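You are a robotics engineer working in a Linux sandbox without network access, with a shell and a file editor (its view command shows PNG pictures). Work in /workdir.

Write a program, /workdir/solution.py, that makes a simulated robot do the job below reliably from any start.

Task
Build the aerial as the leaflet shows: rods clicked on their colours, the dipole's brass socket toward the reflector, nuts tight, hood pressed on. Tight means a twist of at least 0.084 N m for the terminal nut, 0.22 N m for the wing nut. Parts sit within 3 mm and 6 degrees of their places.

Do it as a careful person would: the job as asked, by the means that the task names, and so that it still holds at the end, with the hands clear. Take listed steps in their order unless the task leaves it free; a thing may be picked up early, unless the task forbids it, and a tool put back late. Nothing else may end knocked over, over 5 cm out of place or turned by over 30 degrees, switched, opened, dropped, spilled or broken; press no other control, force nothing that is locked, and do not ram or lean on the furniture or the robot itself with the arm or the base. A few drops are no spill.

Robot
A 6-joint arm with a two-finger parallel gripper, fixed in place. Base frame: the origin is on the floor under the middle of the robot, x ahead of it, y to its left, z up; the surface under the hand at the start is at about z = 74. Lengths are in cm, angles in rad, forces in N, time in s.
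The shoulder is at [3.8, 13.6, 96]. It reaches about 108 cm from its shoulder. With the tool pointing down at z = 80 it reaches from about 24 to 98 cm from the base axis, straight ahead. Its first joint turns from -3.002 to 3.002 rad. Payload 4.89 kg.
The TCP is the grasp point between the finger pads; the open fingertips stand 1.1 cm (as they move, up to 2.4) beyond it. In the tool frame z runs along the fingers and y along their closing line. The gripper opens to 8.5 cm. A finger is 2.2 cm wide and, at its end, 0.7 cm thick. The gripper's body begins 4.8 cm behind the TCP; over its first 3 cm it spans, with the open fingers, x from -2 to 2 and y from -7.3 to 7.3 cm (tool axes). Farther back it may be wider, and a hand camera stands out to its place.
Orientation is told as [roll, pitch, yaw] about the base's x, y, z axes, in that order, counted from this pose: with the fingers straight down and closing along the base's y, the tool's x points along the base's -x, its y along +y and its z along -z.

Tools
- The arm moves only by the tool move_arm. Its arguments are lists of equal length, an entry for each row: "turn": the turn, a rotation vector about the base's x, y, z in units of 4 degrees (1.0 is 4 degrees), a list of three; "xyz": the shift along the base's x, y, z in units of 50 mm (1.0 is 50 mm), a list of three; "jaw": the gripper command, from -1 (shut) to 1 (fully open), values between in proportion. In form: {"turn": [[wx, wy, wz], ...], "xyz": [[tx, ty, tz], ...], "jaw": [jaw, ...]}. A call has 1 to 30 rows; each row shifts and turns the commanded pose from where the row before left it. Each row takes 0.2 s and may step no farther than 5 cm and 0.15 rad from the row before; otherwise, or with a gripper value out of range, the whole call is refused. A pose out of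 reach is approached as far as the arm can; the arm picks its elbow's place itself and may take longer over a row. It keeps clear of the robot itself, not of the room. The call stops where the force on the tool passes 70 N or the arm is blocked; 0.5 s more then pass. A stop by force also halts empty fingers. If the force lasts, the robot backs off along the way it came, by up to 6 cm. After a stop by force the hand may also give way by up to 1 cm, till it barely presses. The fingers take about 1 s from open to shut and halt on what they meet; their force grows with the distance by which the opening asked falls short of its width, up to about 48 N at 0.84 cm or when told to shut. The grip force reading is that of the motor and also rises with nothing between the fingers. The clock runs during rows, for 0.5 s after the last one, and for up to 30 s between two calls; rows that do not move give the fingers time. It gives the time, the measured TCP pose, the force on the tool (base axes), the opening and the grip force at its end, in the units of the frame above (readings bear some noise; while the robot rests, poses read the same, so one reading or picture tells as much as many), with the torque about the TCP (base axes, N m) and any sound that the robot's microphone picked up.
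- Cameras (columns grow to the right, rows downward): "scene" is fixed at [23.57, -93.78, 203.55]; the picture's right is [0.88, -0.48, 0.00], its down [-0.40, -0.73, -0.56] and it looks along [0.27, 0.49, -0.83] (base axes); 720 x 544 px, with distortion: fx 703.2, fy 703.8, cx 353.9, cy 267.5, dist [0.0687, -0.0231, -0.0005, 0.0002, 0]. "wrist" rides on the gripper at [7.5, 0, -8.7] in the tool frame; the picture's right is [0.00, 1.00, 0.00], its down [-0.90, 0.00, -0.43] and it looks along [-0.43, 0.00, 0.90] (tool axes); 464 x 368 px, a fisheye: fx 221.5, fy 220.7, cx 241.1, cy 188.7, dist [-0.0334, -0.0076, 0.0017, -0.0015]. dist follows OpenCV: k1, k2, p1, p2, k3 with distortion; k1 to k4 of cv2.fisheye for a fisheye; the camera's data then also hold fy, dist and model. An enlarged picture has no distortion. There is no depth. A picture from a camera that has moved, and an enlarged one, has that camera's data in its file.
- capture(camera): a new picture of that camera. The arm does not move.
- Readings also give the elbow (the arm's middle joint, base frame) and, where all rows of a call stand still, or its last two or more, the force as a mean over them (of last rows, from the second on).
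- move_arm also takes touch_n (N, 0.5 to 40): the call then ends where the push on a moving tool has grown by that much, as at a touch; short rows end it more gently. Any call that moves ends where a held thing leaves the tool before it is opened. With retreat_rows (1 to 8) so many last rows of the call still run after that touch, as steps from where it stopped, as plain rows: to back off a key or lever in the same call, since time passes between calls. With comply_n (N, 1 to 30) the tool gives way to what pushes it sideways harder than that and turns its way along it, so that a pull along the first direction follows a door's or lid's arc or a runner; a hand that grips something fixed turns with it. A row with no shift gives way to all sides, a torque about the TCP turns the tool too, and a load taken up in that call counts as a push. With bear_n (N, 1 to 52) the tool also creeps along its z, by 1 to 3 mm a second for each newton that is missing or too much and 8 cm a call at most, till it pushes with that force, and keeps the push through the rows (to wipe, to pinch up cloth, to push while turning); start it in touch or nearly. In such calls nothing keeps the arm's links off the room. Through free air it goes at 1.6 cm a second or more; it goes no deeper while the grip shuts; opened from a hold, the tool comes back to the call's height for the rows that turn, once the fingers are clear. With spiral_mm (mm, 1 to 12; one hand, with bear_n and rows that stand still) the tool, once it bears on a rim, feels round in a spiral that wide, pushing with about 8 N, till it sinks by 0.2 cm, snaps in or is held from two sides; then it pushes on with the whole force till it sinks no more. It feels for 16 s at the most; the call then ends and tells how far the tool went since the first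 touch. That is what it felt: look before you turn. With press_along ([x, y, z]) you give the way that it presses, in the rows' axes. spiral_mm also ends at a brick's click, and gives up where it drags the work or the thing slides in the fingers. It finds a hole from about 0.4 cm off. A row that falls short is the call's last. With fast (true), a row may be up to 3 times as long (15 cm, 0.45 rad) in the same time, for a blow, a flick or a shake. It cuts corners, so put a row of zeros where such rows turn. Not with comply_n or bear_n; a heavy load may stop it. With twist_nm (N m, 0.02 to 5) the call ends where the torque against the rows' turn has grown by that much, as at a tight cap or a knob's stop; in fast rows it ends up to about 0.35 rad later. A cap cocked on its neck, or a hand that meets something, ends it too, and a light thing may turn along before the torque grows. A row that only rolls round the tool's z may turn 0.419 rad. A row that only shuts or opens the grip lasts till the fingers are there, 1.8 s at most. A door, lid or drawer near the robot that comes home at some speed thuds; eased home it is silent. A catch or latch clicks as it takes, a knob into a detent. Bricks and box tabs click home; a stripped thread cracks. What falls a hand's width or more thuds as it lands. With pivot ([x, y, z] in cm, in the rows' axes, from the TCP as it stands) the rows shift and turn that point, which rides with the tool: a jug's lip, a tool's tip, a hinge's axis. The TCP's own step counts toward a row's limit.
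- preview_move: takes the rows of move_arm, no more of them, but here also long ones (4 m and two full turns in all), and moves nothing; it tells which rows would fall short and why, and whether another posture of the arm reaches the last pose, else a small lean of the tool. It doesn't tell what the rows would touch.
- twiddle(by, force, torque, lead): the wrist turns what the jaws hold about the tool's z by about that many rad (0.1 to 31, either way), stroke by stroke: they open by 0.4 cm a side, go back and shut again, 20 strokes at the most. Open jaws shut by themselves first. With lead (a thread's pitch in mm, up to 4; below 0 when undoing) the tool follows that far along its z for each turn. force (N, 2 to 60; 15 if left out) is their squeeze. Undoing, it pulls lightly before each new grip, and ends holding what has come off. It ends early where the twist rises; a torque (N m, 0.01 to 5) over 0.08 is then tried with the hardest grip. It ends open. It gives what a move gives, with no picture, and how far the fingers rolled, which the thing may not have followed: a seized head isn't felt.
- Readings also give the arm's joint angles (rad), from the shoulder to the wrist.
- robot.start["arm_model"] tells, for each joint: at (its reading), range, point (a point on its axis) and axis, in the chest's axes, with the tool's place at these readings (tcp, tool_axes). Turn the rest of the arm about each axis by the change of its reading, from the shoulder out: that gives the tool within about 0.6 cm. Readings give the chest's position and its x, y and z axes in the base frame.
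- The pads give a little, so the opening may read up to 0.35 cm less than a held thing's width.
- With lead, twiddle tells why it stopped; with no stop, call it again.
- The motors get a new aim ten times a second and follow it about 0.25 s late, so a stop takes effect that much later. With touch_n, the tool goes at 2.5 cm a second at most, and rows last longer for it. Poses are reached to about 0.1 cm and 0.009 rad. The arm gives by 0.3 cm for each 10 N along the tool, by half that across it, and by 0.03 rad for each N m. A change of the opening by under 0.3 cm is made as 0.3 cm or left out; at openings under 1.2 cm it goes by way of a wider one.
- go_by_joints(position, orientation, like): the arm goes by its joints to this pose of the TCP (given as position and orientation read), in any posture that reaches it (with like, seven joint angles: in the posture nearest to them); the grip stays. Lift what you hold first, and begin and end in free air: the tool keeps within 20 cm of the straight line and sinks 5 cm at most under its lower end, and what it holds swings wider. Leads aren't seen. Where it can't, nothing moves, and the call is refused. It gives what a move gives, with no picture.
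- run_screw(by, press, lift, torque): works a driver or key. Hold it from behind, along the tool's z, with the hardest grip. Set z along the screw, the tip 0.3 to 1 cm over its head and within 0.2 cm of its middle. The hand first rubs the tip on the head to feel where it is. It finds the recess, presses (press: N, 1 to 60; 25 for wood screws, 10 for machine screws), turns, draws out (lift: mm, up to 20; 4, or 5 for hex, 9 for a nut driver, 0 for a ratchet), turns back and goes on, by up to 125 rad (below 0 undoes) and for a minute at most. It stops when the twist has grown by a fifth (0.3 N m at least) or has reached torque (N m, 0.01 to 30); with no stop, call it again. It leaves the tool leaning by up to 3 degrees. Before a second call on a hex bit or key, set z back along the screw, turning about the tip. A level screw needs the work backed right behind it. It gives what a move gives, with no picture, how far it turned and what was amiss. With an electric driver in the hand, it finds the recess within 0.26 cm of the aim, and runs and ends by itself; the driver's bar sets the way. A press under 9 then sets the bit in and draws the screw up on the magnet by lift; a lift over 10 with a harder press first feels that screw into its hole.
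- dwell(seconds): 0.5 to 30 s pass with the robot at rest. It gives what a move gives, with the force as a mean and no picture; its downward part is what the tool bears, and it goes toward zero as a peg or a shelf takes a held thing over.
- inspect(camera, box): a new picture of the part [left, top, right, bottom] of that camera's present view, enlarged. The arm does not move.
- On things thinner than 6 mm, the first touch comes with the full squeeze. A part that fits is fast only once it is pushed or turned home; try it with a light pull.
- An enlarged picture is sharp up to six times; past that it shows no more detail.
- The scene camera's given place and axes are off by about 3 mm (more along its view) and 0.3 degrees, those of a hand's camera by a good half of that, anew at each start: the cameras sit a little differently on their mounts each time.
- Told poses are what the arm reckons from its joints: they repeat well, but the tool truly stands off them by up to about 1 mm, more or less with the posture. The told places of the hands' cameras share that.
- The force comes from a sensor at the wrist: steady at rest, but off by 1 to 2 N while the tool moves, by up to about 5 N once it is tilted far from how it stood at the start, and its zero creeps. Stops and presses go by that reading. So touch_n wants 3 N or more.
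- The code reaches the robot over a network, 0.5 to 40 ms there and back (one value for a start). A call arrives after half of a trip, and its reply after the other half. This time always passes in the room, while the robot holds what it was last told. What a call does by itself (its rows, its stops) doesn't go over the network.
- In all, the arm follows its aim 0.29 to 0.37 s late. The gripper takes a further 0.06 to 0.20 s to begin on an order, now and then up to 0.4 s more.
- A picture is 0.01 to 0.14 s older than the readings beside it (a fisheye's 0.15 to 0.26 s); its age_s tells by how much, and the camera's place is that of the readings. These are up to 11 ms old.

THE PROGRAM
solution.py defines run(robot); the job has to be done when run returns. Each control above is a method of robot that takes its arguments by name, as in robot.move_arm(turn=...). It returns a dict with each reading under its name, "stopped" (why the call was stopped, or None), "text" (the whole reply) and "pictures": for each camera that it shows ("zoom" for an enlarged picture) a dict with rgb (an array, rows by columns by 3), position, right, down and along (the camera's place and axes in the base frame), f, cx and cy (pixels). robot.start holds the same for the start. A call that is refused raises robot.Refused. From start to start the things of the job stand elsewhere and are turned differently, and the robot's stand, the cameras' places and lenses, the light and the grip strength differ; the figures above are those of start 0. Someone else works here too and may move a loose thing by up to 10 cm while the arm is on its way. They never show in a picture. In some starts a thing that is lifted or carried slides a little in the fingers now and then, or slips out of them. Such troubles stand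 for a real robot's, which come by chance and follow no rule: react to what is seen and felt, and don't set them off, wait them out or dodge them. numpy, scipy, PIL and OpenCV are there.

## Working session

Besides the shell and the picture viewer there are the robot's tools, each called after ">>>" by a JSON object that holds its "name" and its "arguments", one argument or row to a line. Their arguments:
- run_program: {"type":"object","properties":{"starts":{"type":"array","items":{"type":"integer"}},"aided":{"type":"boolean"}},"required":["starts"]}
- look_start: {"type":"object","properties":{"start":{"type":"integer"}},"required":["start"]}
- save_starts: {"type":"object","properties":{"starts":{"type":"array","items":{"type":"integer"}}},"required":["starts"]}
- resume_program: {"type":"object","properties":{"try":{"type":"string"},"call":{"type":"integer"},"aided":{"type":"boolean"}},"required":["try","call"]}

Start 0 reads:
t: 0.0
position: [51.95, 20.86, 102.52]
orientation: [0.0, 0.0, 0.0]
wrist_force: [0.0, 0.0, 0.0]
moment: [0.0, 0.0, 0.0]
opening: 8.53
grasp_force: 0.1
joint angles: [0.157, 0.03, 0.0, 1.845, 1.874, 1.571, 0.157]
elbow: [7.2, 0.9, 138.51]
chest position: [-0.01, 0.0, 96.0]
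chest axes: [[1.0, -0.0004, 0.0], [0.0004, 1.0, 0.0], [0.0, 0.0, 1.0]]
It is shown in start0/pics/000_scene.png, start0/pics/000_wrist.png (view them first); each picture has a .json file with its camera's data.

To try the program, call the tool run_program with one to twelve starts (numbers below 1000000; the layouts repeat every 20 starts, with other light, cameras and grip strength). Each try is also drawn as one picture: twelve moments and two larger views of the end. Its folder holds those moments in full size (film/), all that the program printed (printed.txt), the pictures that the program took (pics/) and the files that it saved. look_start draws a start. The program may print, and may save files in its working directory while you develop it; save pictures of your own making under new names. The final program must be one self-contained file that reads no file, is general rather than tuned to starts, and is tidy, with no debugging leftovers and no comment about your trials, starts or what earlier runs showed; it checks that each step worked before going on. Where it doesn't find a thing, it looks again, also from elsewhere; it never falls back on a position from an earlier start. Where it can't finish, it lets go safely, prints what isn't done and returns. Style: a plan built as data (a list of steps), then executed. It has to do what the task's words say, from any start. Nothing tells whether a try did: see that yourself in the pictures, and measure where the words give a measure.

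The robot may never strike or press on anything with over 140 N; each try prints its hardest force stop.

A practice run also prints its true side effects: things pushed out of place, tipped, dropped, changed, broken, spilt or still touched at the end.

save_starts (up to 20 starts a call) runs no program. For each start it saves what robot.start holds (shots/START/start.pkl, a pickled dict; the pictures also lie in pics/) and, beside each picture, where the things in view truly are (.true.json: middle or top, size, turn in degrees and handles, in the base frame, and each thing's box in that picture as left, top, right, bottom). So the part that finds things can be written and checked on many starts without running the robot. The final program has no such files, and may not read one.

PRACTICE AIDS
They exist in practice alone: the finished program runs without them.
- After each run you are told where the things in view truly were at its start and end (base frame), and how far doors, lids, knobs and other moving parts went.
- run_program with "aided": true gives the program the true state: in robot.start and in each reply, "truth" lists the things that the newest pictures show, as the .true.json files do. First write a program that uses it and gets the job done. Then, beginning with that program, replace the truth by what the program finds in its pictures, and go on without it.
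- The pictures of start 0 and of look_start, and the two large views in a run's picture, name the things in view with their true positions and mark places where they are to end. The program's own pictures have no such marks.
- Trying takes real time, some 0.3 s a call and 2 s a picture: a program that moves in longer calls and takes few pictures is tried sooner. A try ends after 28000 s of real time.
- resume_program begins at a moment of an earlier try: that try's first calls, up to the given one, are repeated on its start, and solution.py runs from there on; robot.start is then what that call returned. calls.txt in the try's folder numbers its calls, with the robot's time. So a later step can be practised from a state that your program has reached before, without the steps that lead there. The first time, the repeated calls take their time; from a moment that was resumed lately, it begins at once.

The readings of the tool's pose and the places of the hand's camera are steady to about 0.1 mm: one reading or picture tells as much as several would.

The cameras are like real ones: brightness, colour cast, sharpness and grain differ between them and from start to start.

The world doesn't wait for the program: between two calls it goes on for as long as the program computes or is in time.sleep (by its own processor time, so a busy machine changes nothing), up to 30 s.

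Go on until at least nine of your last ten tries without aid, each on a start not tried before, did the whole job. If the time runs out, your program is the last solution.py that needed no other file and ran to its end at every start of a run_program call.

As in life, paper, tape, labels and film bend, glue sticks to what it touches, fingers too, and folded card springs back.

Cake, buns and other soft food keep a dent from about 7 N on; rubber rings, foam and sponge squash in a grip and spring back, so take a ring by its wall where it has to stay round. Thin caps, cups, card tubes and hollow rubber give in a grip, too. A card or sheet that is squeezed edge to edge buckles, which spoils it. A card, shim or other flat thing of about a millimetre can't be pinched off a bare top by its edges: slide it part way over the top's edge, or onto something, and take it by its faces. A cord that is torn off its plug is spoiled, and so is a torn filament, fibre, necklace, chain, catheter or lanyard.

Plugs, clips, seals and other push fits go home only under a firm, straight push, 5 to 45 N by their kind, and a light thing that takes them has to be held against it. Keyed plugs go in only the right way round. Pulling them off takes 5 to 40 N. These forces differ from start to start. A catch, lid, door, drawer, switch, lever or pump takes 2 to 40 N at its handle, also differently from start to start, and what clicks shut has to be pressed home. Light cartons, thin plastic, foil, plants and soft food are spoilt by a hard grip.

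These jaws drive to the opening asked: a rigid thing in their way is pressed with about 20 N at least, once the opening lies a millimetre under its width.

```bash
cd /workdir; ls -laR . | head -50; cat start0/pics/*.json; nproc; free -g; python3 -V; pip list 2>/dev/null
```

```text
.:
total 16
drwxr-xr-x  4 agent agent 4096 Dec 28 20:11 .
drwxr-xr-x 22 root  root  4096 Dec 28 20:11 ..
drwxr-xr-x  2 agent agent 4096 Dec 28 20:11 pics
drwxr-xr-x  3 agent agent 4096 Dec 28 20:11 start0

./pics:
total 8
drwxr-xr-x 2 agent agent 4096 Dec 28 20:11 .
drwxr-xr-x 4 agent agent 4096 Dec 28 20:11 ..

./start0:
total 12
drwxr-xr-x 3 agent agent 4096 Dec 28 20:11 .
drwxr-xr-x 4 agent agent 4096 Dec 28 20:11 ..
drwxr-xr-x 2 agent agent 4096 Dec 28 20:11 pics

./start0/pics:
total 816
drwxr-xr-x 2 agent agent   4096 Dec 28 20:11 .
drwxr-xr-x 3 agent agent   4096 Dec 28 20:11 ..
-rw-r--r-- 1 agent agent    274 Jan  1  1970 000_scene.json
-rw-r--r-- 1 agent agent 599339 Jan  1  1970 000_scene.png
-rw-r--r-- 1 agent agent    270 Jan  1  1970 000_wrist.json
-rw-r--r-- 1 agent agent 215503 Jan  1  1970 000_wrist.png
{"position": [23.57, -93.78, 203.55], "right": [0.8756, -0.4831, 0.0], "down": [-0.401, -0.7267, -0.5579], "along": [0.2695, 0.4884, -0.8299], "f": 703.2, "cx": 353.9, "cy": 267.5, "fy": 703.8, "dist": [0.0687, -0.0231, -0.0005, 0.0002, 0], "model": "radial", "age_s": 0.05}{"position": [44.47, 20.78, 111.17], "right": [0.0013, 1.0, 0.0015], "down": [0.9028, -0.0018, 0.4301], "along": [0.4301, 0.0008, -0.9028], "f": 221.5, "cx": 241.1, "cy": 188.7, "fy": 220.7, "dist": [-0.0334, -0.0076, 0.0017, -0.0015], "model": "fisheye", "age_s": 0.23}2
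               total        used        free      shared  buff/cache   available
Mem:               3           0           3           0           0           3
Swap:              0           0           0
Python 3.13.15
```

View /workdir/start0/pics/000_scene.png

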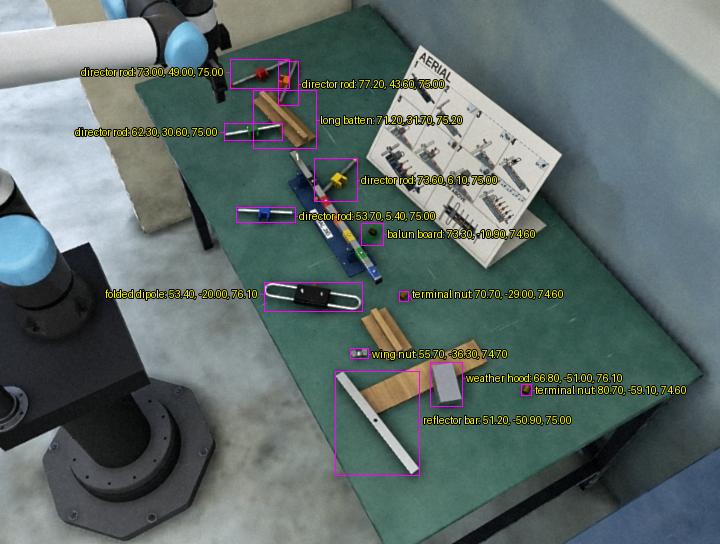

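View /workdir/start0/pics/000_wrist.png

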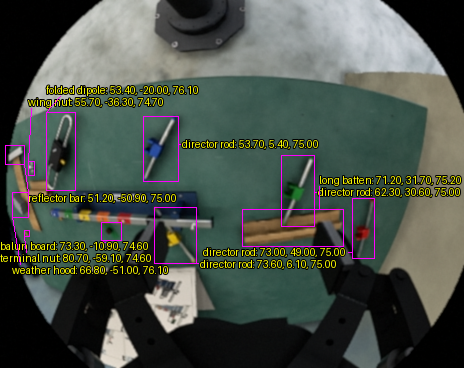

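>>> {"name": "save_starts", "arguments": {
  "starts": [0,1,2,3,4,5,6,7,8,9,10,11,12,13,14,15,16,17,18,19]
}}

```text
shots/0: start.pkl, pics/000_scene.true.json, pics/000_wrist.true.json
shots/1: start.pkl, pics/000_scene.true.json, pics/000_wrist.true.json
shots/2: start.pkl, pics/000_scene.true.json, pics/000_wrist.true.json
shots/3: start.pkl, pics/000_scene.true.json, pics/000_wrist.true.json
shots/4: start.pkl, pics/000_scene.true.json, pics/000_wrist.true.json
shots/5: start.pkl, pics/000_scene.true.json, pics/000_wrist.true.json
shots/6: start.pkl, pics/000_scene.true.json, pics/000_wrist.true.json
shots/7: start.pkl, pics/000_scene.true.json, pics/000_wrist.true.json
shots/8: start.pkl, pics/000_scene.true.json, pics/000_wrist.true.json
shots/9: start.pkl, pics/000_scene.true.json, pics/000_wrist.true.json
shots/10: start.pkl, pics/000_scene.true.json, pics/000_wrist.true.json
shots/11: start.pkl, 
shots/12: start.pkl, 
shots/13: start.pkl, 
shots/14: start.pkl, pics/000_scene.true.json, pics/000_wrist.true.json
shots/15: start.pkl, pics/000_scene.true.json, pics/000_wrist.true.json
shots/16: start.pkl, 
shots/17: start.pkl, pics/000_scene.true.json, pics/000_wrist.true.json
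shots/18: start.pkl, 
shots/19: start.pkl, pics/000_scene.true.json, pics/000_wrist.true.json
```

>>> {"name": "look_start", "arguments": {
  "start": 1
}}

```text
t: 0.0
position: [38.97, 22.72, 109.08]
orientation: [0.0, -0.002, -0.001]
wrist_force: [0.0, 0.0, 0.0]
moment: [0.0, 0.0, 0.0]
opening: 8.51
grasp_force: 0.0
joint angles: [0.262, -0.271, 0.0, 1.936, 1.667, 1.571, 0.264]
elbow: [-5.11, -2.31, 137.01]
chest position: [0.0, -0.0, 96.0]
chest axes: [[1.0, 0.0002, 0.0], [-0.0002, 1.0, 0.0], [0.0, 0.0, 1.0]]
pictures: runs/002_start1/pics/000_scene.png, runs/002_start1/pics/000_wrist.png
```

```bash
cd /workdir; ls shots/0 shots/0/pics shots/11 shots/11/*; cat shots/0/pics/000_scene.true.json; echo; python3 -c "
import pickle
d=pickle.load(open('shots/0/start.pkl','rb'))
for k,v in d.items():
    if k=='pictures':
        for c,p in v.items(): print(c,{a:(b if a!='rgb' else b.shape) for a,b in p.items()})
    else: print(k,v)
"; python3 -c "
import cv2,scipy,numpy,PIL;print(cv2.__version__,scipy.__version__,numpy.__version__,PIL.__version__)"; python3 -c "import matplotlib"; which gcc g++ cc
```

```text
shots/11/start.pkl

shots/0:
pics
start.pkl

shots/0/pics:
000_scene.json
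000_scene.png
000_scene.true.json
000_wrist.json
000_wrist.png
000_wrist.true.json

shots/11:
pics
start.pkl

shots/11/pics:
000_scene.json
000_scene.png
000_wrist.json
000_wrist.png
{"time_s": 0.0, "things": [{"name": "reflector bar", "centre": [51.2, -50.9, 75.0], "size": [1.8, 24.0, 2.0], "yaw": -173.0, "tilt": 0, "foot_top_z": [74.0, 76.0], "box": [335, 371, 419, 475]}, {"name": "balun board", "centre": [73.3, -10.9, 74.6], "size": [2.4, 5.8, 1.3], "yaw": -63.0, "tilt": 0, "foot_top_z": [74.0, 75.3], "box": [361, 223, 383, 245]}, {"name": "wing nut", "centre": [55.7, -36.3, 74.7], "size": [3.7, 1.4, 1.7], "yaw": 161.0, "tilt": 90, "foot_top_z": [74.0, 75.4], "box": [350, 348, 368, 358]}, {"name": "folded dipole", "centre": [53.4, -20.0, 76.1], "size": [5.2, 21.7, 4.3], "yaw": -129.0, "tilt": 0, "foot_top_z": [74.0, 78.3], "box": [264, 282, 362, 311]}, {"name": "terminal nut", "centre": [80.7, -59.1, 74.6], "size": [1.3, 1.3, 1.7], "yaw": -151.0, "tilt": 90, "foot_top_z": [74.0, 75.3], "box": [521, 384, 531, 395]}, {"name": "terminal nut", "centre": [70.7, -29.0, 74.6], "size": [1.3, 1.3, 1.7], "yaw": -158.0, "tilt": 90, "foot_top_z": [74.0, 75.3], "box": [399, 291, 408, 301]}, {"name": "weather hood", "centre": [66.8, -51.0, 76.1], "size": [4.2, 7.4, 2.9], "yaw": 162.0, "tilt": 10, "foot_top_z": [74.0, 78.2], "box": [430, 362, 462, 406]}, {"name": "director rod", "centre": [73.0, 49.0, 75.0], "size": [2.0, 17.6, 3.0], "yaw": 93.0, "tilt": 90, "foot_top_z": [74.0, 76.0], "box": [230, 59, 289, 88]}, {"name": "director rod", "centre": [77.2, 43.6, 75.0], "size": [2.0, 16.6, 3.0], "yaw": 49.0, "tilt": 90, "foot_top_z": [73.8, 76.2], "box": [278, 61, 298, 105]}, {"name": "director rod", "centre": [73.6, 6.1, 75.0], "size": [2.0, 15.6, 3.0], "yaw": 92.0, "tilt": 90, "foot_top_z":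 [74.0, 76.0], "box": [314, 158, 357, 201]}, {"name": "director rod", "centre": [62.3, 30.6, 75.0], "size": [2.0, 14.6, 3.0], "yaw": 163.0, "tilt": 90, "foot_top_z": [73.8, 76.2], "box": [224, 123, 282, 140]}, {"name": "director rod", "centre": [53.7, 5.4, 75.0], "size": [2.0, 13.6, 3.0], "yaw": 56.0, "tilt": 90, "foot_top_z": [74.0, 76.0], "box": [236, 207, 295, 222]}, {"name": "long batten", "centre": [71.2, 31.7, 75.2], "size": [20.5, 6.0, 2.4], "yaw": -82.0, "tilt": 0, "foot_top_z": [74.0, 76.4], "box": [253, 90, 316, 148]}]}
stopped None
text t: 0.0
position: [51.95, 20.86, 102.52]
orientation: [0.0, 0.0, 0.0]
wrist_force: [0.0, 0.0, 0.0]
moment: [0.0, 0.0, 0.0]
opening: 8.53
grasp_force: 0.1
joint angles: [0.157, 0.03, 0.0, 1.845, 1.874, 1.571, 0.157]
elbow: [7.2, 0.9, 138.51]
chest position: [-0.01, 0.0, 96.0]
chest axes: [[1.0, -0.0004, 0.0], [0.0004, 1.0, 0.0], [0.0, 0.0, 1.0]]
t 0.0
position [51.95, 20.86, 102.52]
orientation [0.0, 0.0, 0.0]
wrist_force [0.0, 0.0, 0.0]
moment [0.0, 0.0, 0.0]
opening 8.53
grasp_force 0.1
joint angles [0.157, 0.03, 0.0, 1.845, 1.874, 1.571, 0.157]
elbow [7.2, 0.9, 138.51]
chest position [-0.01, 0.0, 96.0]
chest axes [[1.0, -0.0004, 0.0], [0.0004, 1.0, 0.0], [0.0, 0.0, 1.0]]
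scene {'position': array([ 23.57, -93.78, 203.55]), 'right': array([ 0.8756, -0.4831,  0.    ]), 'down': array([-0.401 , -0.7267, -0.5579]), 'along': array([ 0.2695,  0.4884, -0.8299]), 'f': 703.2, 'cx': 353.9, 'cy': 267.5, 'fy': 703.8, 'dist': array([ 0.0687, -0.0231, -0.0005,  0.0002,  0.    ]), 'model': 'radial', 'age_s': 0.05, 'rgb': (544, 720, 3)}
wrist {'position': array([ 44.47,  20.78, 111.17]), 'right': array([0.0013, 1.    , 0.0015]), 'down': array([ 0.9028, -0.0018,  0.4301]), 'along': array([ 4.301e-01,  8.000e-04, -9.028e-01]), 'f': 221.5, 'cx': 241.1, 'cy': 188.7, 'fy': 220.7, 'dist': array([-0.0334, -0.0076,  0.0017, -0.0015]), 'model': 'fisheye', 'age_s': 0.23, 'rgb': (368, 464, 3)}
arm_model {'at': [0.15778, 0.03019, 0.0, 1.84481, 1.87466, 1.5701, 0.15725], 'range': [[-2.96706, 2.96706], [-1.65806, 1.95477], [0.0, 0.0], [0.03491, 2.86234], [-1.15192, 4.76475], [-2.96706, 2.96706], [-3.05433, 3.05433]], 'point': [[6.0, 0.0, 0.0], [3.83, 13.63, 0.0], [3.83, 13.63, 0.0], [7.16, 0.89, 42.48], [44.09, 6.77, 30.73], [42.1, 19.31, 30.73], [51.97, 20.89, 20.73]], 'axis': [[0.0, 0.0, 1.0], [-0.1572, 0.9876, 0.0], [0.0, 0.0, 0.0], [-0.1572, 0.9876, 0.0], [0.1572, -0.9876, 0.0], [-0.9876, -0.1572, 0.0006], [-0.0007, 0.0006, -1.0]], 'slides': [False, False, False, False, False, False, False], 'tcp': [51.96, 20.9, 6.52], 'tool_axes': [[-1.0, -0.0005, 0.0007], [-0.0005, 1.0, 0.0006], [-0.0007, 0.0006, -1.0]]}
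4.12.0 1.16.1 2.3.5 12.3.0Traceback (most recent call last):
  File "<string>", line 1, in <module>
    import matplotlib
ModuleNotFoundError: No module named 'matplotlib'
which: no gcc in (/usr/local/sbin:/usr/local/bin:/usr/sbin:/usr/bin:/sbin:/bin)
which: no g++ in (/usr/local/sbin:/usr/local/bin:/usr/sbin:/usr/bin:/sbin:/bin)
which: no cc in (/usr/local/sbin:/usr/local/bin:/usr/sbin:/usr/bin:/sbin:/bin)
```

View /workdir/runs/002_start1/pics/000_scene.png

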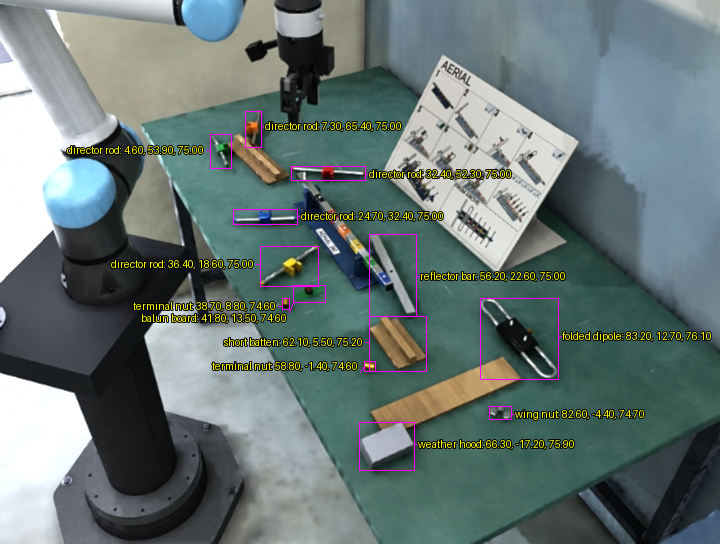

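```bash
cd /workdir; cat > solution.py <<'EOF'
import json
def run(robot):
    print(json.dumps(robot.start.get('truth'),default=str))
    boxes=[[360,40,570,275],[380,45,480,135],[440,80,560,190],[365,95,465,185],[420,130,540,235],[400,170,520,270],
    [270,140,400,290],[255,265,375,325],[320,330,500,480],[220,50,330,155],[340,215,420,310]]
    for b in boxes:
        r=robot.inspect(camera='scene',box=b)
        p=r['pictures']['zoom']
        print(b,p['rgb'].shape,{k:v for k,v in p.items() if k!='rgb'}, r['t'])
    print(r['text'])
    print(dir(robot))
EOF
```

```text
(no output)
```

>>> {"name": "run_program", "arguments": {
  "starts": [0],
  "aided": true
}}

```text
start 0: the program crashed; ended at 0 s after 1 calls; force stops 0; side effects: none; picture: runs/003_start0/film.png
truly, at the start (base frame, cm): reflector bar middle [51.2, -50.9, 75.0], turned -173.0 degrees; balun board middle [73.3, -10.9, 74.6], turned -63.0 degrees; wing nut middle [55.7, -36.3, 74.7], turned 161.0 degrees; folded dipole middle [53.4, -20.0, 76.1], turned -129.0 degrees; terminal nut middle [80.7, -59.1, 74.6], turned -151.0 degrees; terminal nut middle [70.7, -29.0, 74.6], turned -158.0 degrees; weather hood middle [66.8, -51.0, 76.1], turned 162.0 degrees; director rod middle [73.0, 49.0, 75.0], turned 93.0 degrees; director rod middle [77.2, 43.6, 75.0], turned 49.0 degrees; director rod middle [73.6, 6.1, 75.0], turned 92.0 degrees; director rod middle [62.3, 30.6, 75.0], turned 163.0 degrees; director rod middle [53.7, 5.4, 75.0], turned 56.0 degrees; long batten middle [71.2, 31.7, 75.2], turned -82.0 degrees
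truly, at the end (base frame, cm): reflector bar middle [51.2, -50.9, 75.0], turned -173.0 degrees; balun board middle [73.3, -10.9, 74.6], turned -63.0 degrees; wing nut middle [55.7, -36.3, 74.7], turned 161.0 degrees; folded dipole middle [53.4, -20.0, 76.1], turned -129.0 degrees; terminal nut middle [80.7, -59.1, 74.6], turned -151.0 degrees; terminal nut middle [70.7, -29.0, 74.6], turned -158.0 degrees; weather hood middle [66.8, -51.0, 76.1], turned 162.0 degrees; director rod middle [73.0, 49.0, 75.0], turned 93.0 degrees; director rod middle [77.2, 43.6, 75.0], turned 49.0 degrees; director rod middle [73.6, 6.1, 75.0], turned 92.0 degrees; director rod middle [62.3, 30.6, 75.0], turned 163.0 degrees; director rod middle [53.7, 5.4, 75.0], turned 56.0 degrees; long batten middle [71.2, 31.7, 75.2], turned -82.0 degrees
[{"name": "reflector bar", "centre": [51.2, -50.9, 75.0], "size": [1.8, 24.0, 2.0], "yaw": -173.0, "tilt": 0, "foot_top_z": [74.0, 76.0]}, {"name": "balun board", "centre": [73.3, -10.9, 74.6], "size": [2.4, 5.8, 1.3], "yaw": -63.0, "tilt": 0, "foot_top_z": [74.0, 75.3]}, {"name": "wing nut", "centre": [55.7, -36.3, 74.7], "size": [3.7, 1.4, 1.7], "yaw": 161.0, "tilt": 90, "foot_top_z": [74.0, 75.4]}, {"name": "folded dipole", "centre": [53.4, -20.0, 76.1], "size": [5.2, 21.7, 4.3], "yaw": -129.0, "tilt": 0, "foot_top_z": [74.0, 78.3]}, {"name": "terminal nut", "centre": [80.7, -59.1, 74.6], "size": [1.3, 1.3, 1.7], "yaw": -151.0, "tilt": 90, "foot_top_z": [74.0, 75.3]}, {"name": "terminal nut", "centre": [70.7, -29.0, 74.6], "size": [1.3, 1.3, 1.7], "yaw": -158.0, "tilt": 90, "foot_top_z": [74.0, 75.3]}, {"name": "weather hood", "centre": [66.8, -51.0, 76.1], "size": [4.2, 7.4, 2.9], "yaw": 162.0, "tilt": 10, "foot_top_z": [74.0, 78.2]}, {"name":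 "director rod", "centre": [73.0, 49.0, 75.0], "size": [2.0, 17.6, 3.0], "yaw": 93.0, "tilt": 90, "foot_top_z": [74.0, 76.0]}, {"name": "director rod", "centre": [77.2, 43.6, 75.0], "size": [2.0, 16.6, 3.0], "yaw": 49.0, "tilt": 90, "foot_top_z": [73.8, 76.2]}, {"name": "director rod", "centre": [73.6, 6.1, 75.0], "size": [2.0, 15.6, 3.0], "yaw": 92.0, "tilt": 90, "foot_top_z": [74.0, 76.0]}, {"name": "director rod", "centre": [62.3, 30.6, 75.0], "size": [2.0, 14.6, 3.0], "yaw": 163.0, "tilt": 90, "foot_top_z": [73.8, 76.2]}, {"name": "director rod", "centre": [53.7, 5.4, 75.0], "size": [2.0, 13.6, 3.0], "yaw": 56.0, "tilt": 90, "foot_top_z": [74.0, 76.0]}, {"name": "long batten", "centre": [71.2, 31.7, 75.2], "size": [20.5, 6.0, 2.4], "yaw": -82.0, "tilt": 0, "foot_top_z": [74.0, 76.4]}]
Traceback (most recent call last):
  File "solution.py", line 9, in run
    print(b,p['rgb'].shape,{k:v for k,v in p.items() if k!='rgb'}, r['t'])
                                                                   ~^^^^^
KeyError: 't'
```

```bash
cd /workdir; sed -i "s/, r\['t'\])/)/" solution.py; cat solution.py
```

```text
import json
def run(robot):
    print(json.dumps(robot.start.get('truth'),default=str))
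    boxes=[[360,40,570,275],[380,45,480,135],[440,80,560,190],[365,95,465,185],[420,130,540,235],[400,170,520,270],
    [270,140,400,290],[255,265,375,325],[320,330,500,480],[220,50,330,155],[340,215,420,310]]
    for b in boxes:
        r=robot.inspect(camera='scene',box=b)
        p=r['pictures']['zoom']
        print(b,p['rgb'].shape,{k:v for k,v in p.items() if k!='rgb'})
    print(r['text'])
    print(dir(robot))
```

>>> {"name": "run_program", "arguments": {
  "starts": [0]
}}

```text
start 0: the program ran to its end; ended at 0 s after 11 calls; force stops 0; side effects: none; picture: runs/004_start0/film.png
truly, at the start (base frame, cm): reflector bar middle [51.2, -50.9, 75.0], turned -173.0 degrees; balun board middle [73.3, -10.9, 74.6], turned -63.0 degrees; wing nut middle [55.7, -36.3, 74.7], turned 161.0 degrees; folded dipole middle [53.4, -20.0, 76.1], turned -129.0 degrees; terminal nut middle [80.7, -59.1, 74.6], turned -151.0 degrees; terminal nut middle [70.7, -29.0, 74.6], turned -158.0 degrees; weather hood middle [66.8, -51.0, 76.1], turned 162.0 degrees; director rod middle [73.0, 49.0, 75.0], turned 93.0 degrees; director rod middle [77.2, 43.6, 75.0], turned 49.0 degrees; director rod middle [73.6, 6.1, 75.0], turned 92.0 degrees; director rod middle [62.3, 30.6, 75.0], turned 163.0 degrees; director rod middle [53.7, 5.4, 75.0], turned 56.0 degrees; long batten middle [71.2, 31.7, 75.2], turned -82.0 degrees
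truly, at the end (base frame, cm): reflector bar middle [51.2, -50.9, 75.0], turned -173.0 degrees; balun board middle [73.3, -10.9, 74.6], turned -63.0 degrees; wing nut middle [55.7, -36.3, 74.7], turned 161.0 degrees; folded dipole middle [53.4, -20.0, 76.1], turned -129.0 degrees; terminal nut middle [80.7, -59.1, 74.6], turned -151.0 degrees; terminal nut middle [70.7, -29.0, 74.6], turned -158.0 degrees; weather hood middle [66.8, -51.0, 76.1], turned 162.0 degrees; director rod middle [73.0, 49.0, 75.0], turned 93.0 degrees; director rod middle [77.2, 43.6, 75.0], turned 49.0 degrees; director rod middle [73.6, 6.1, 75.0], turned 92.0 degrees; director rod middle [62.3, 30.6, 75.0], turned 163.0 degrees; director rod middle [53.7, 5.4, 75.0], turned 56.0 degrees; long batten middle [71.2, 31.7, 75.2], turned -82.0 degrees
), 'along': array([ 0.2695,  0.4884, -0.8299]), 'f': 4297.3, 'cx': -12.4, 'cy': 1048.6, 'age_s': 0.054}
[420, 130, 540, 235] (546, 720, 3) {'position': array([ 23.57, -93.78, 203.55]), 'right': array([ 0.8756, -0.4831,  0.    ]), 'down': array([-0.401 , -0.7267, -0.5579]), 'along': array([ 0.2695,  0.4884, -0.8299]), 'f': 3672.9, 'cx': -295.7, 'cy': 714.9, 'age_s': 0.064}
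[400, 170, 520, 270] (546, 720, 3) {'position': array([ 23.57, -93.78, 203.55]), 'right': array([ 0.8756, -0.4831,  0.    ]), 'down': array([-0.401 , -0.7267, -0.5579]), 'along': array([ 0.2695,  0.4884, -0.8299]), 'f': 3852.5, 'cx': -219.5, 'cy': 532.5, 'age_s': 0.074}
[270, 140, 400, 290] (546, 720, 3) {'position': array([ 23.57, -93.78, 203.55]), 'right': array([ 0.8756, -0.4831,  0.    ]), 'down': array([-0.401 , -0.7267, -0.5579]), 'along': array([ 0.2695,  0.4884, -0.8299]), 'f': 2569.0, 'cx': 428.8, 'cy': 464.0, 'age_s': 0.084}
[255, 265, 375, 325] (546, 720, 3) {'position': array([ 23.57, -93.78, 203.55]), 'right': array([ 0.8756, -0.4831,  0.    ]), 'down': array([-0.401 , -0.7267, -0.5579]), 'along': array([ 0.2695,  0.4884, -0.8299]), 'f': 4222.8, 'cx': 593.0, 'cy': 108.4, 'age_s': 0.037}
[320, 330, 500, 480] (546, 720, 3) {'position': array([ 23.57, -93.78, 203.55]), 'right': array([ 0.8756, -0.4831,  0.    ]), 'down': array([-0.401 , -0.7267, -0.5579]), 'along': array([ 0.2695,  0.4884, -0.8299]), 'f': 2581.6, 'cx': 154.9, 'cy': -228.7, 'age_s': 0.057}
[220, 50, 330, 155] (546, 720, 3) {'position': array([ 23.57, -93.78, 203.55]), 'right': array([ 0.8756, -0.4831,  0.    ]), 'down': array([-0.401 , -0.7267, -0.5579]), 'along': array([ 0.2695,  0.4884, -0.8299]), 'f': 3698.8, 'cx': 772.9, 'cy': 1135.1, 'age_s': 0.067}
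[340, 215, 420, 310] (546, 720, 3) {'position': array([ 23.57, -93.78, 203.55]), 'right': array([ 0.8756, -0.4831,  0.    ]), 'down': array([-0.401 , -0.7267, -0.5579]), 'along': array([ 0.2695,  0.4884, -0.8299]), 'f': 4050.6, 'cx': 209.6, 'cy': 301.9, 'age_s': 0.087}
5.76 times; it has an f, cx and cy of its own
['Refused', '__class__', '__delattr__', '__dict__', '__dir__', '__doc__', '__eq__', '__firstlineno__', '__format__', '__ge__', '__getattr__', '__getattribute__', '__getstate__', '__gt__', '__hash__', '__init__', '__init_subclass__', '__le__', '__lt__', '__module__', '__ne__', '__new__', '__reduce__', '__reduce_ex__', '__repr__', '__setattr__', '__sizeof__', '__static_attributes__', '__str__', '__subclasshook__', '__weakref__', '_answer', '_n', 'start']
```

```bash
cd /workdir; ls -R runs/004_start0; cat runs/004_start0/calls.txt
```

```text
runs/004_start0:
calls.txt
film
film.png
pics
printed.txt
solution.py

runs/004_start0/film:
00_0s.png
01_0s.png
02_0s.png
03_0s.png
04_0s.png
05_0s.png
06_0s.png
07_0s.png
08_0s.png
09_0s.png
10_0s.png
11_0s.png

runs/004_start0/pics:
000_scene.json
000_scene.png
000_wrist.json
000_wrist.png
001_zoom.json
001_zoom.png
002_zoom.json
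002_zoom.png
003_zoom.json
003_zoom.png
004_zoom.json
004_zoom.png
005_zoom.json
005_zoom.png
006_zoom.json
006_zoom.png
007_zoom.json
007_zoom.png
008_zoom.json
008_zoom.png
009_zoom.json
009_zoom.png
010_zoom.json
010_zoom.png
011_zoom.json
011_zoom.png
1 0.0 s inspect
2 0.0 s inspect
3 0.1 s inspect
4 0.1 s inspect
5 0.1 s inspect
6 0.1 s inspect
7 0.1 s inspect
8 0.1 s inspect
9 0.1 s inspect
10 0.1 s inspect
11 0.2 s inspect
```

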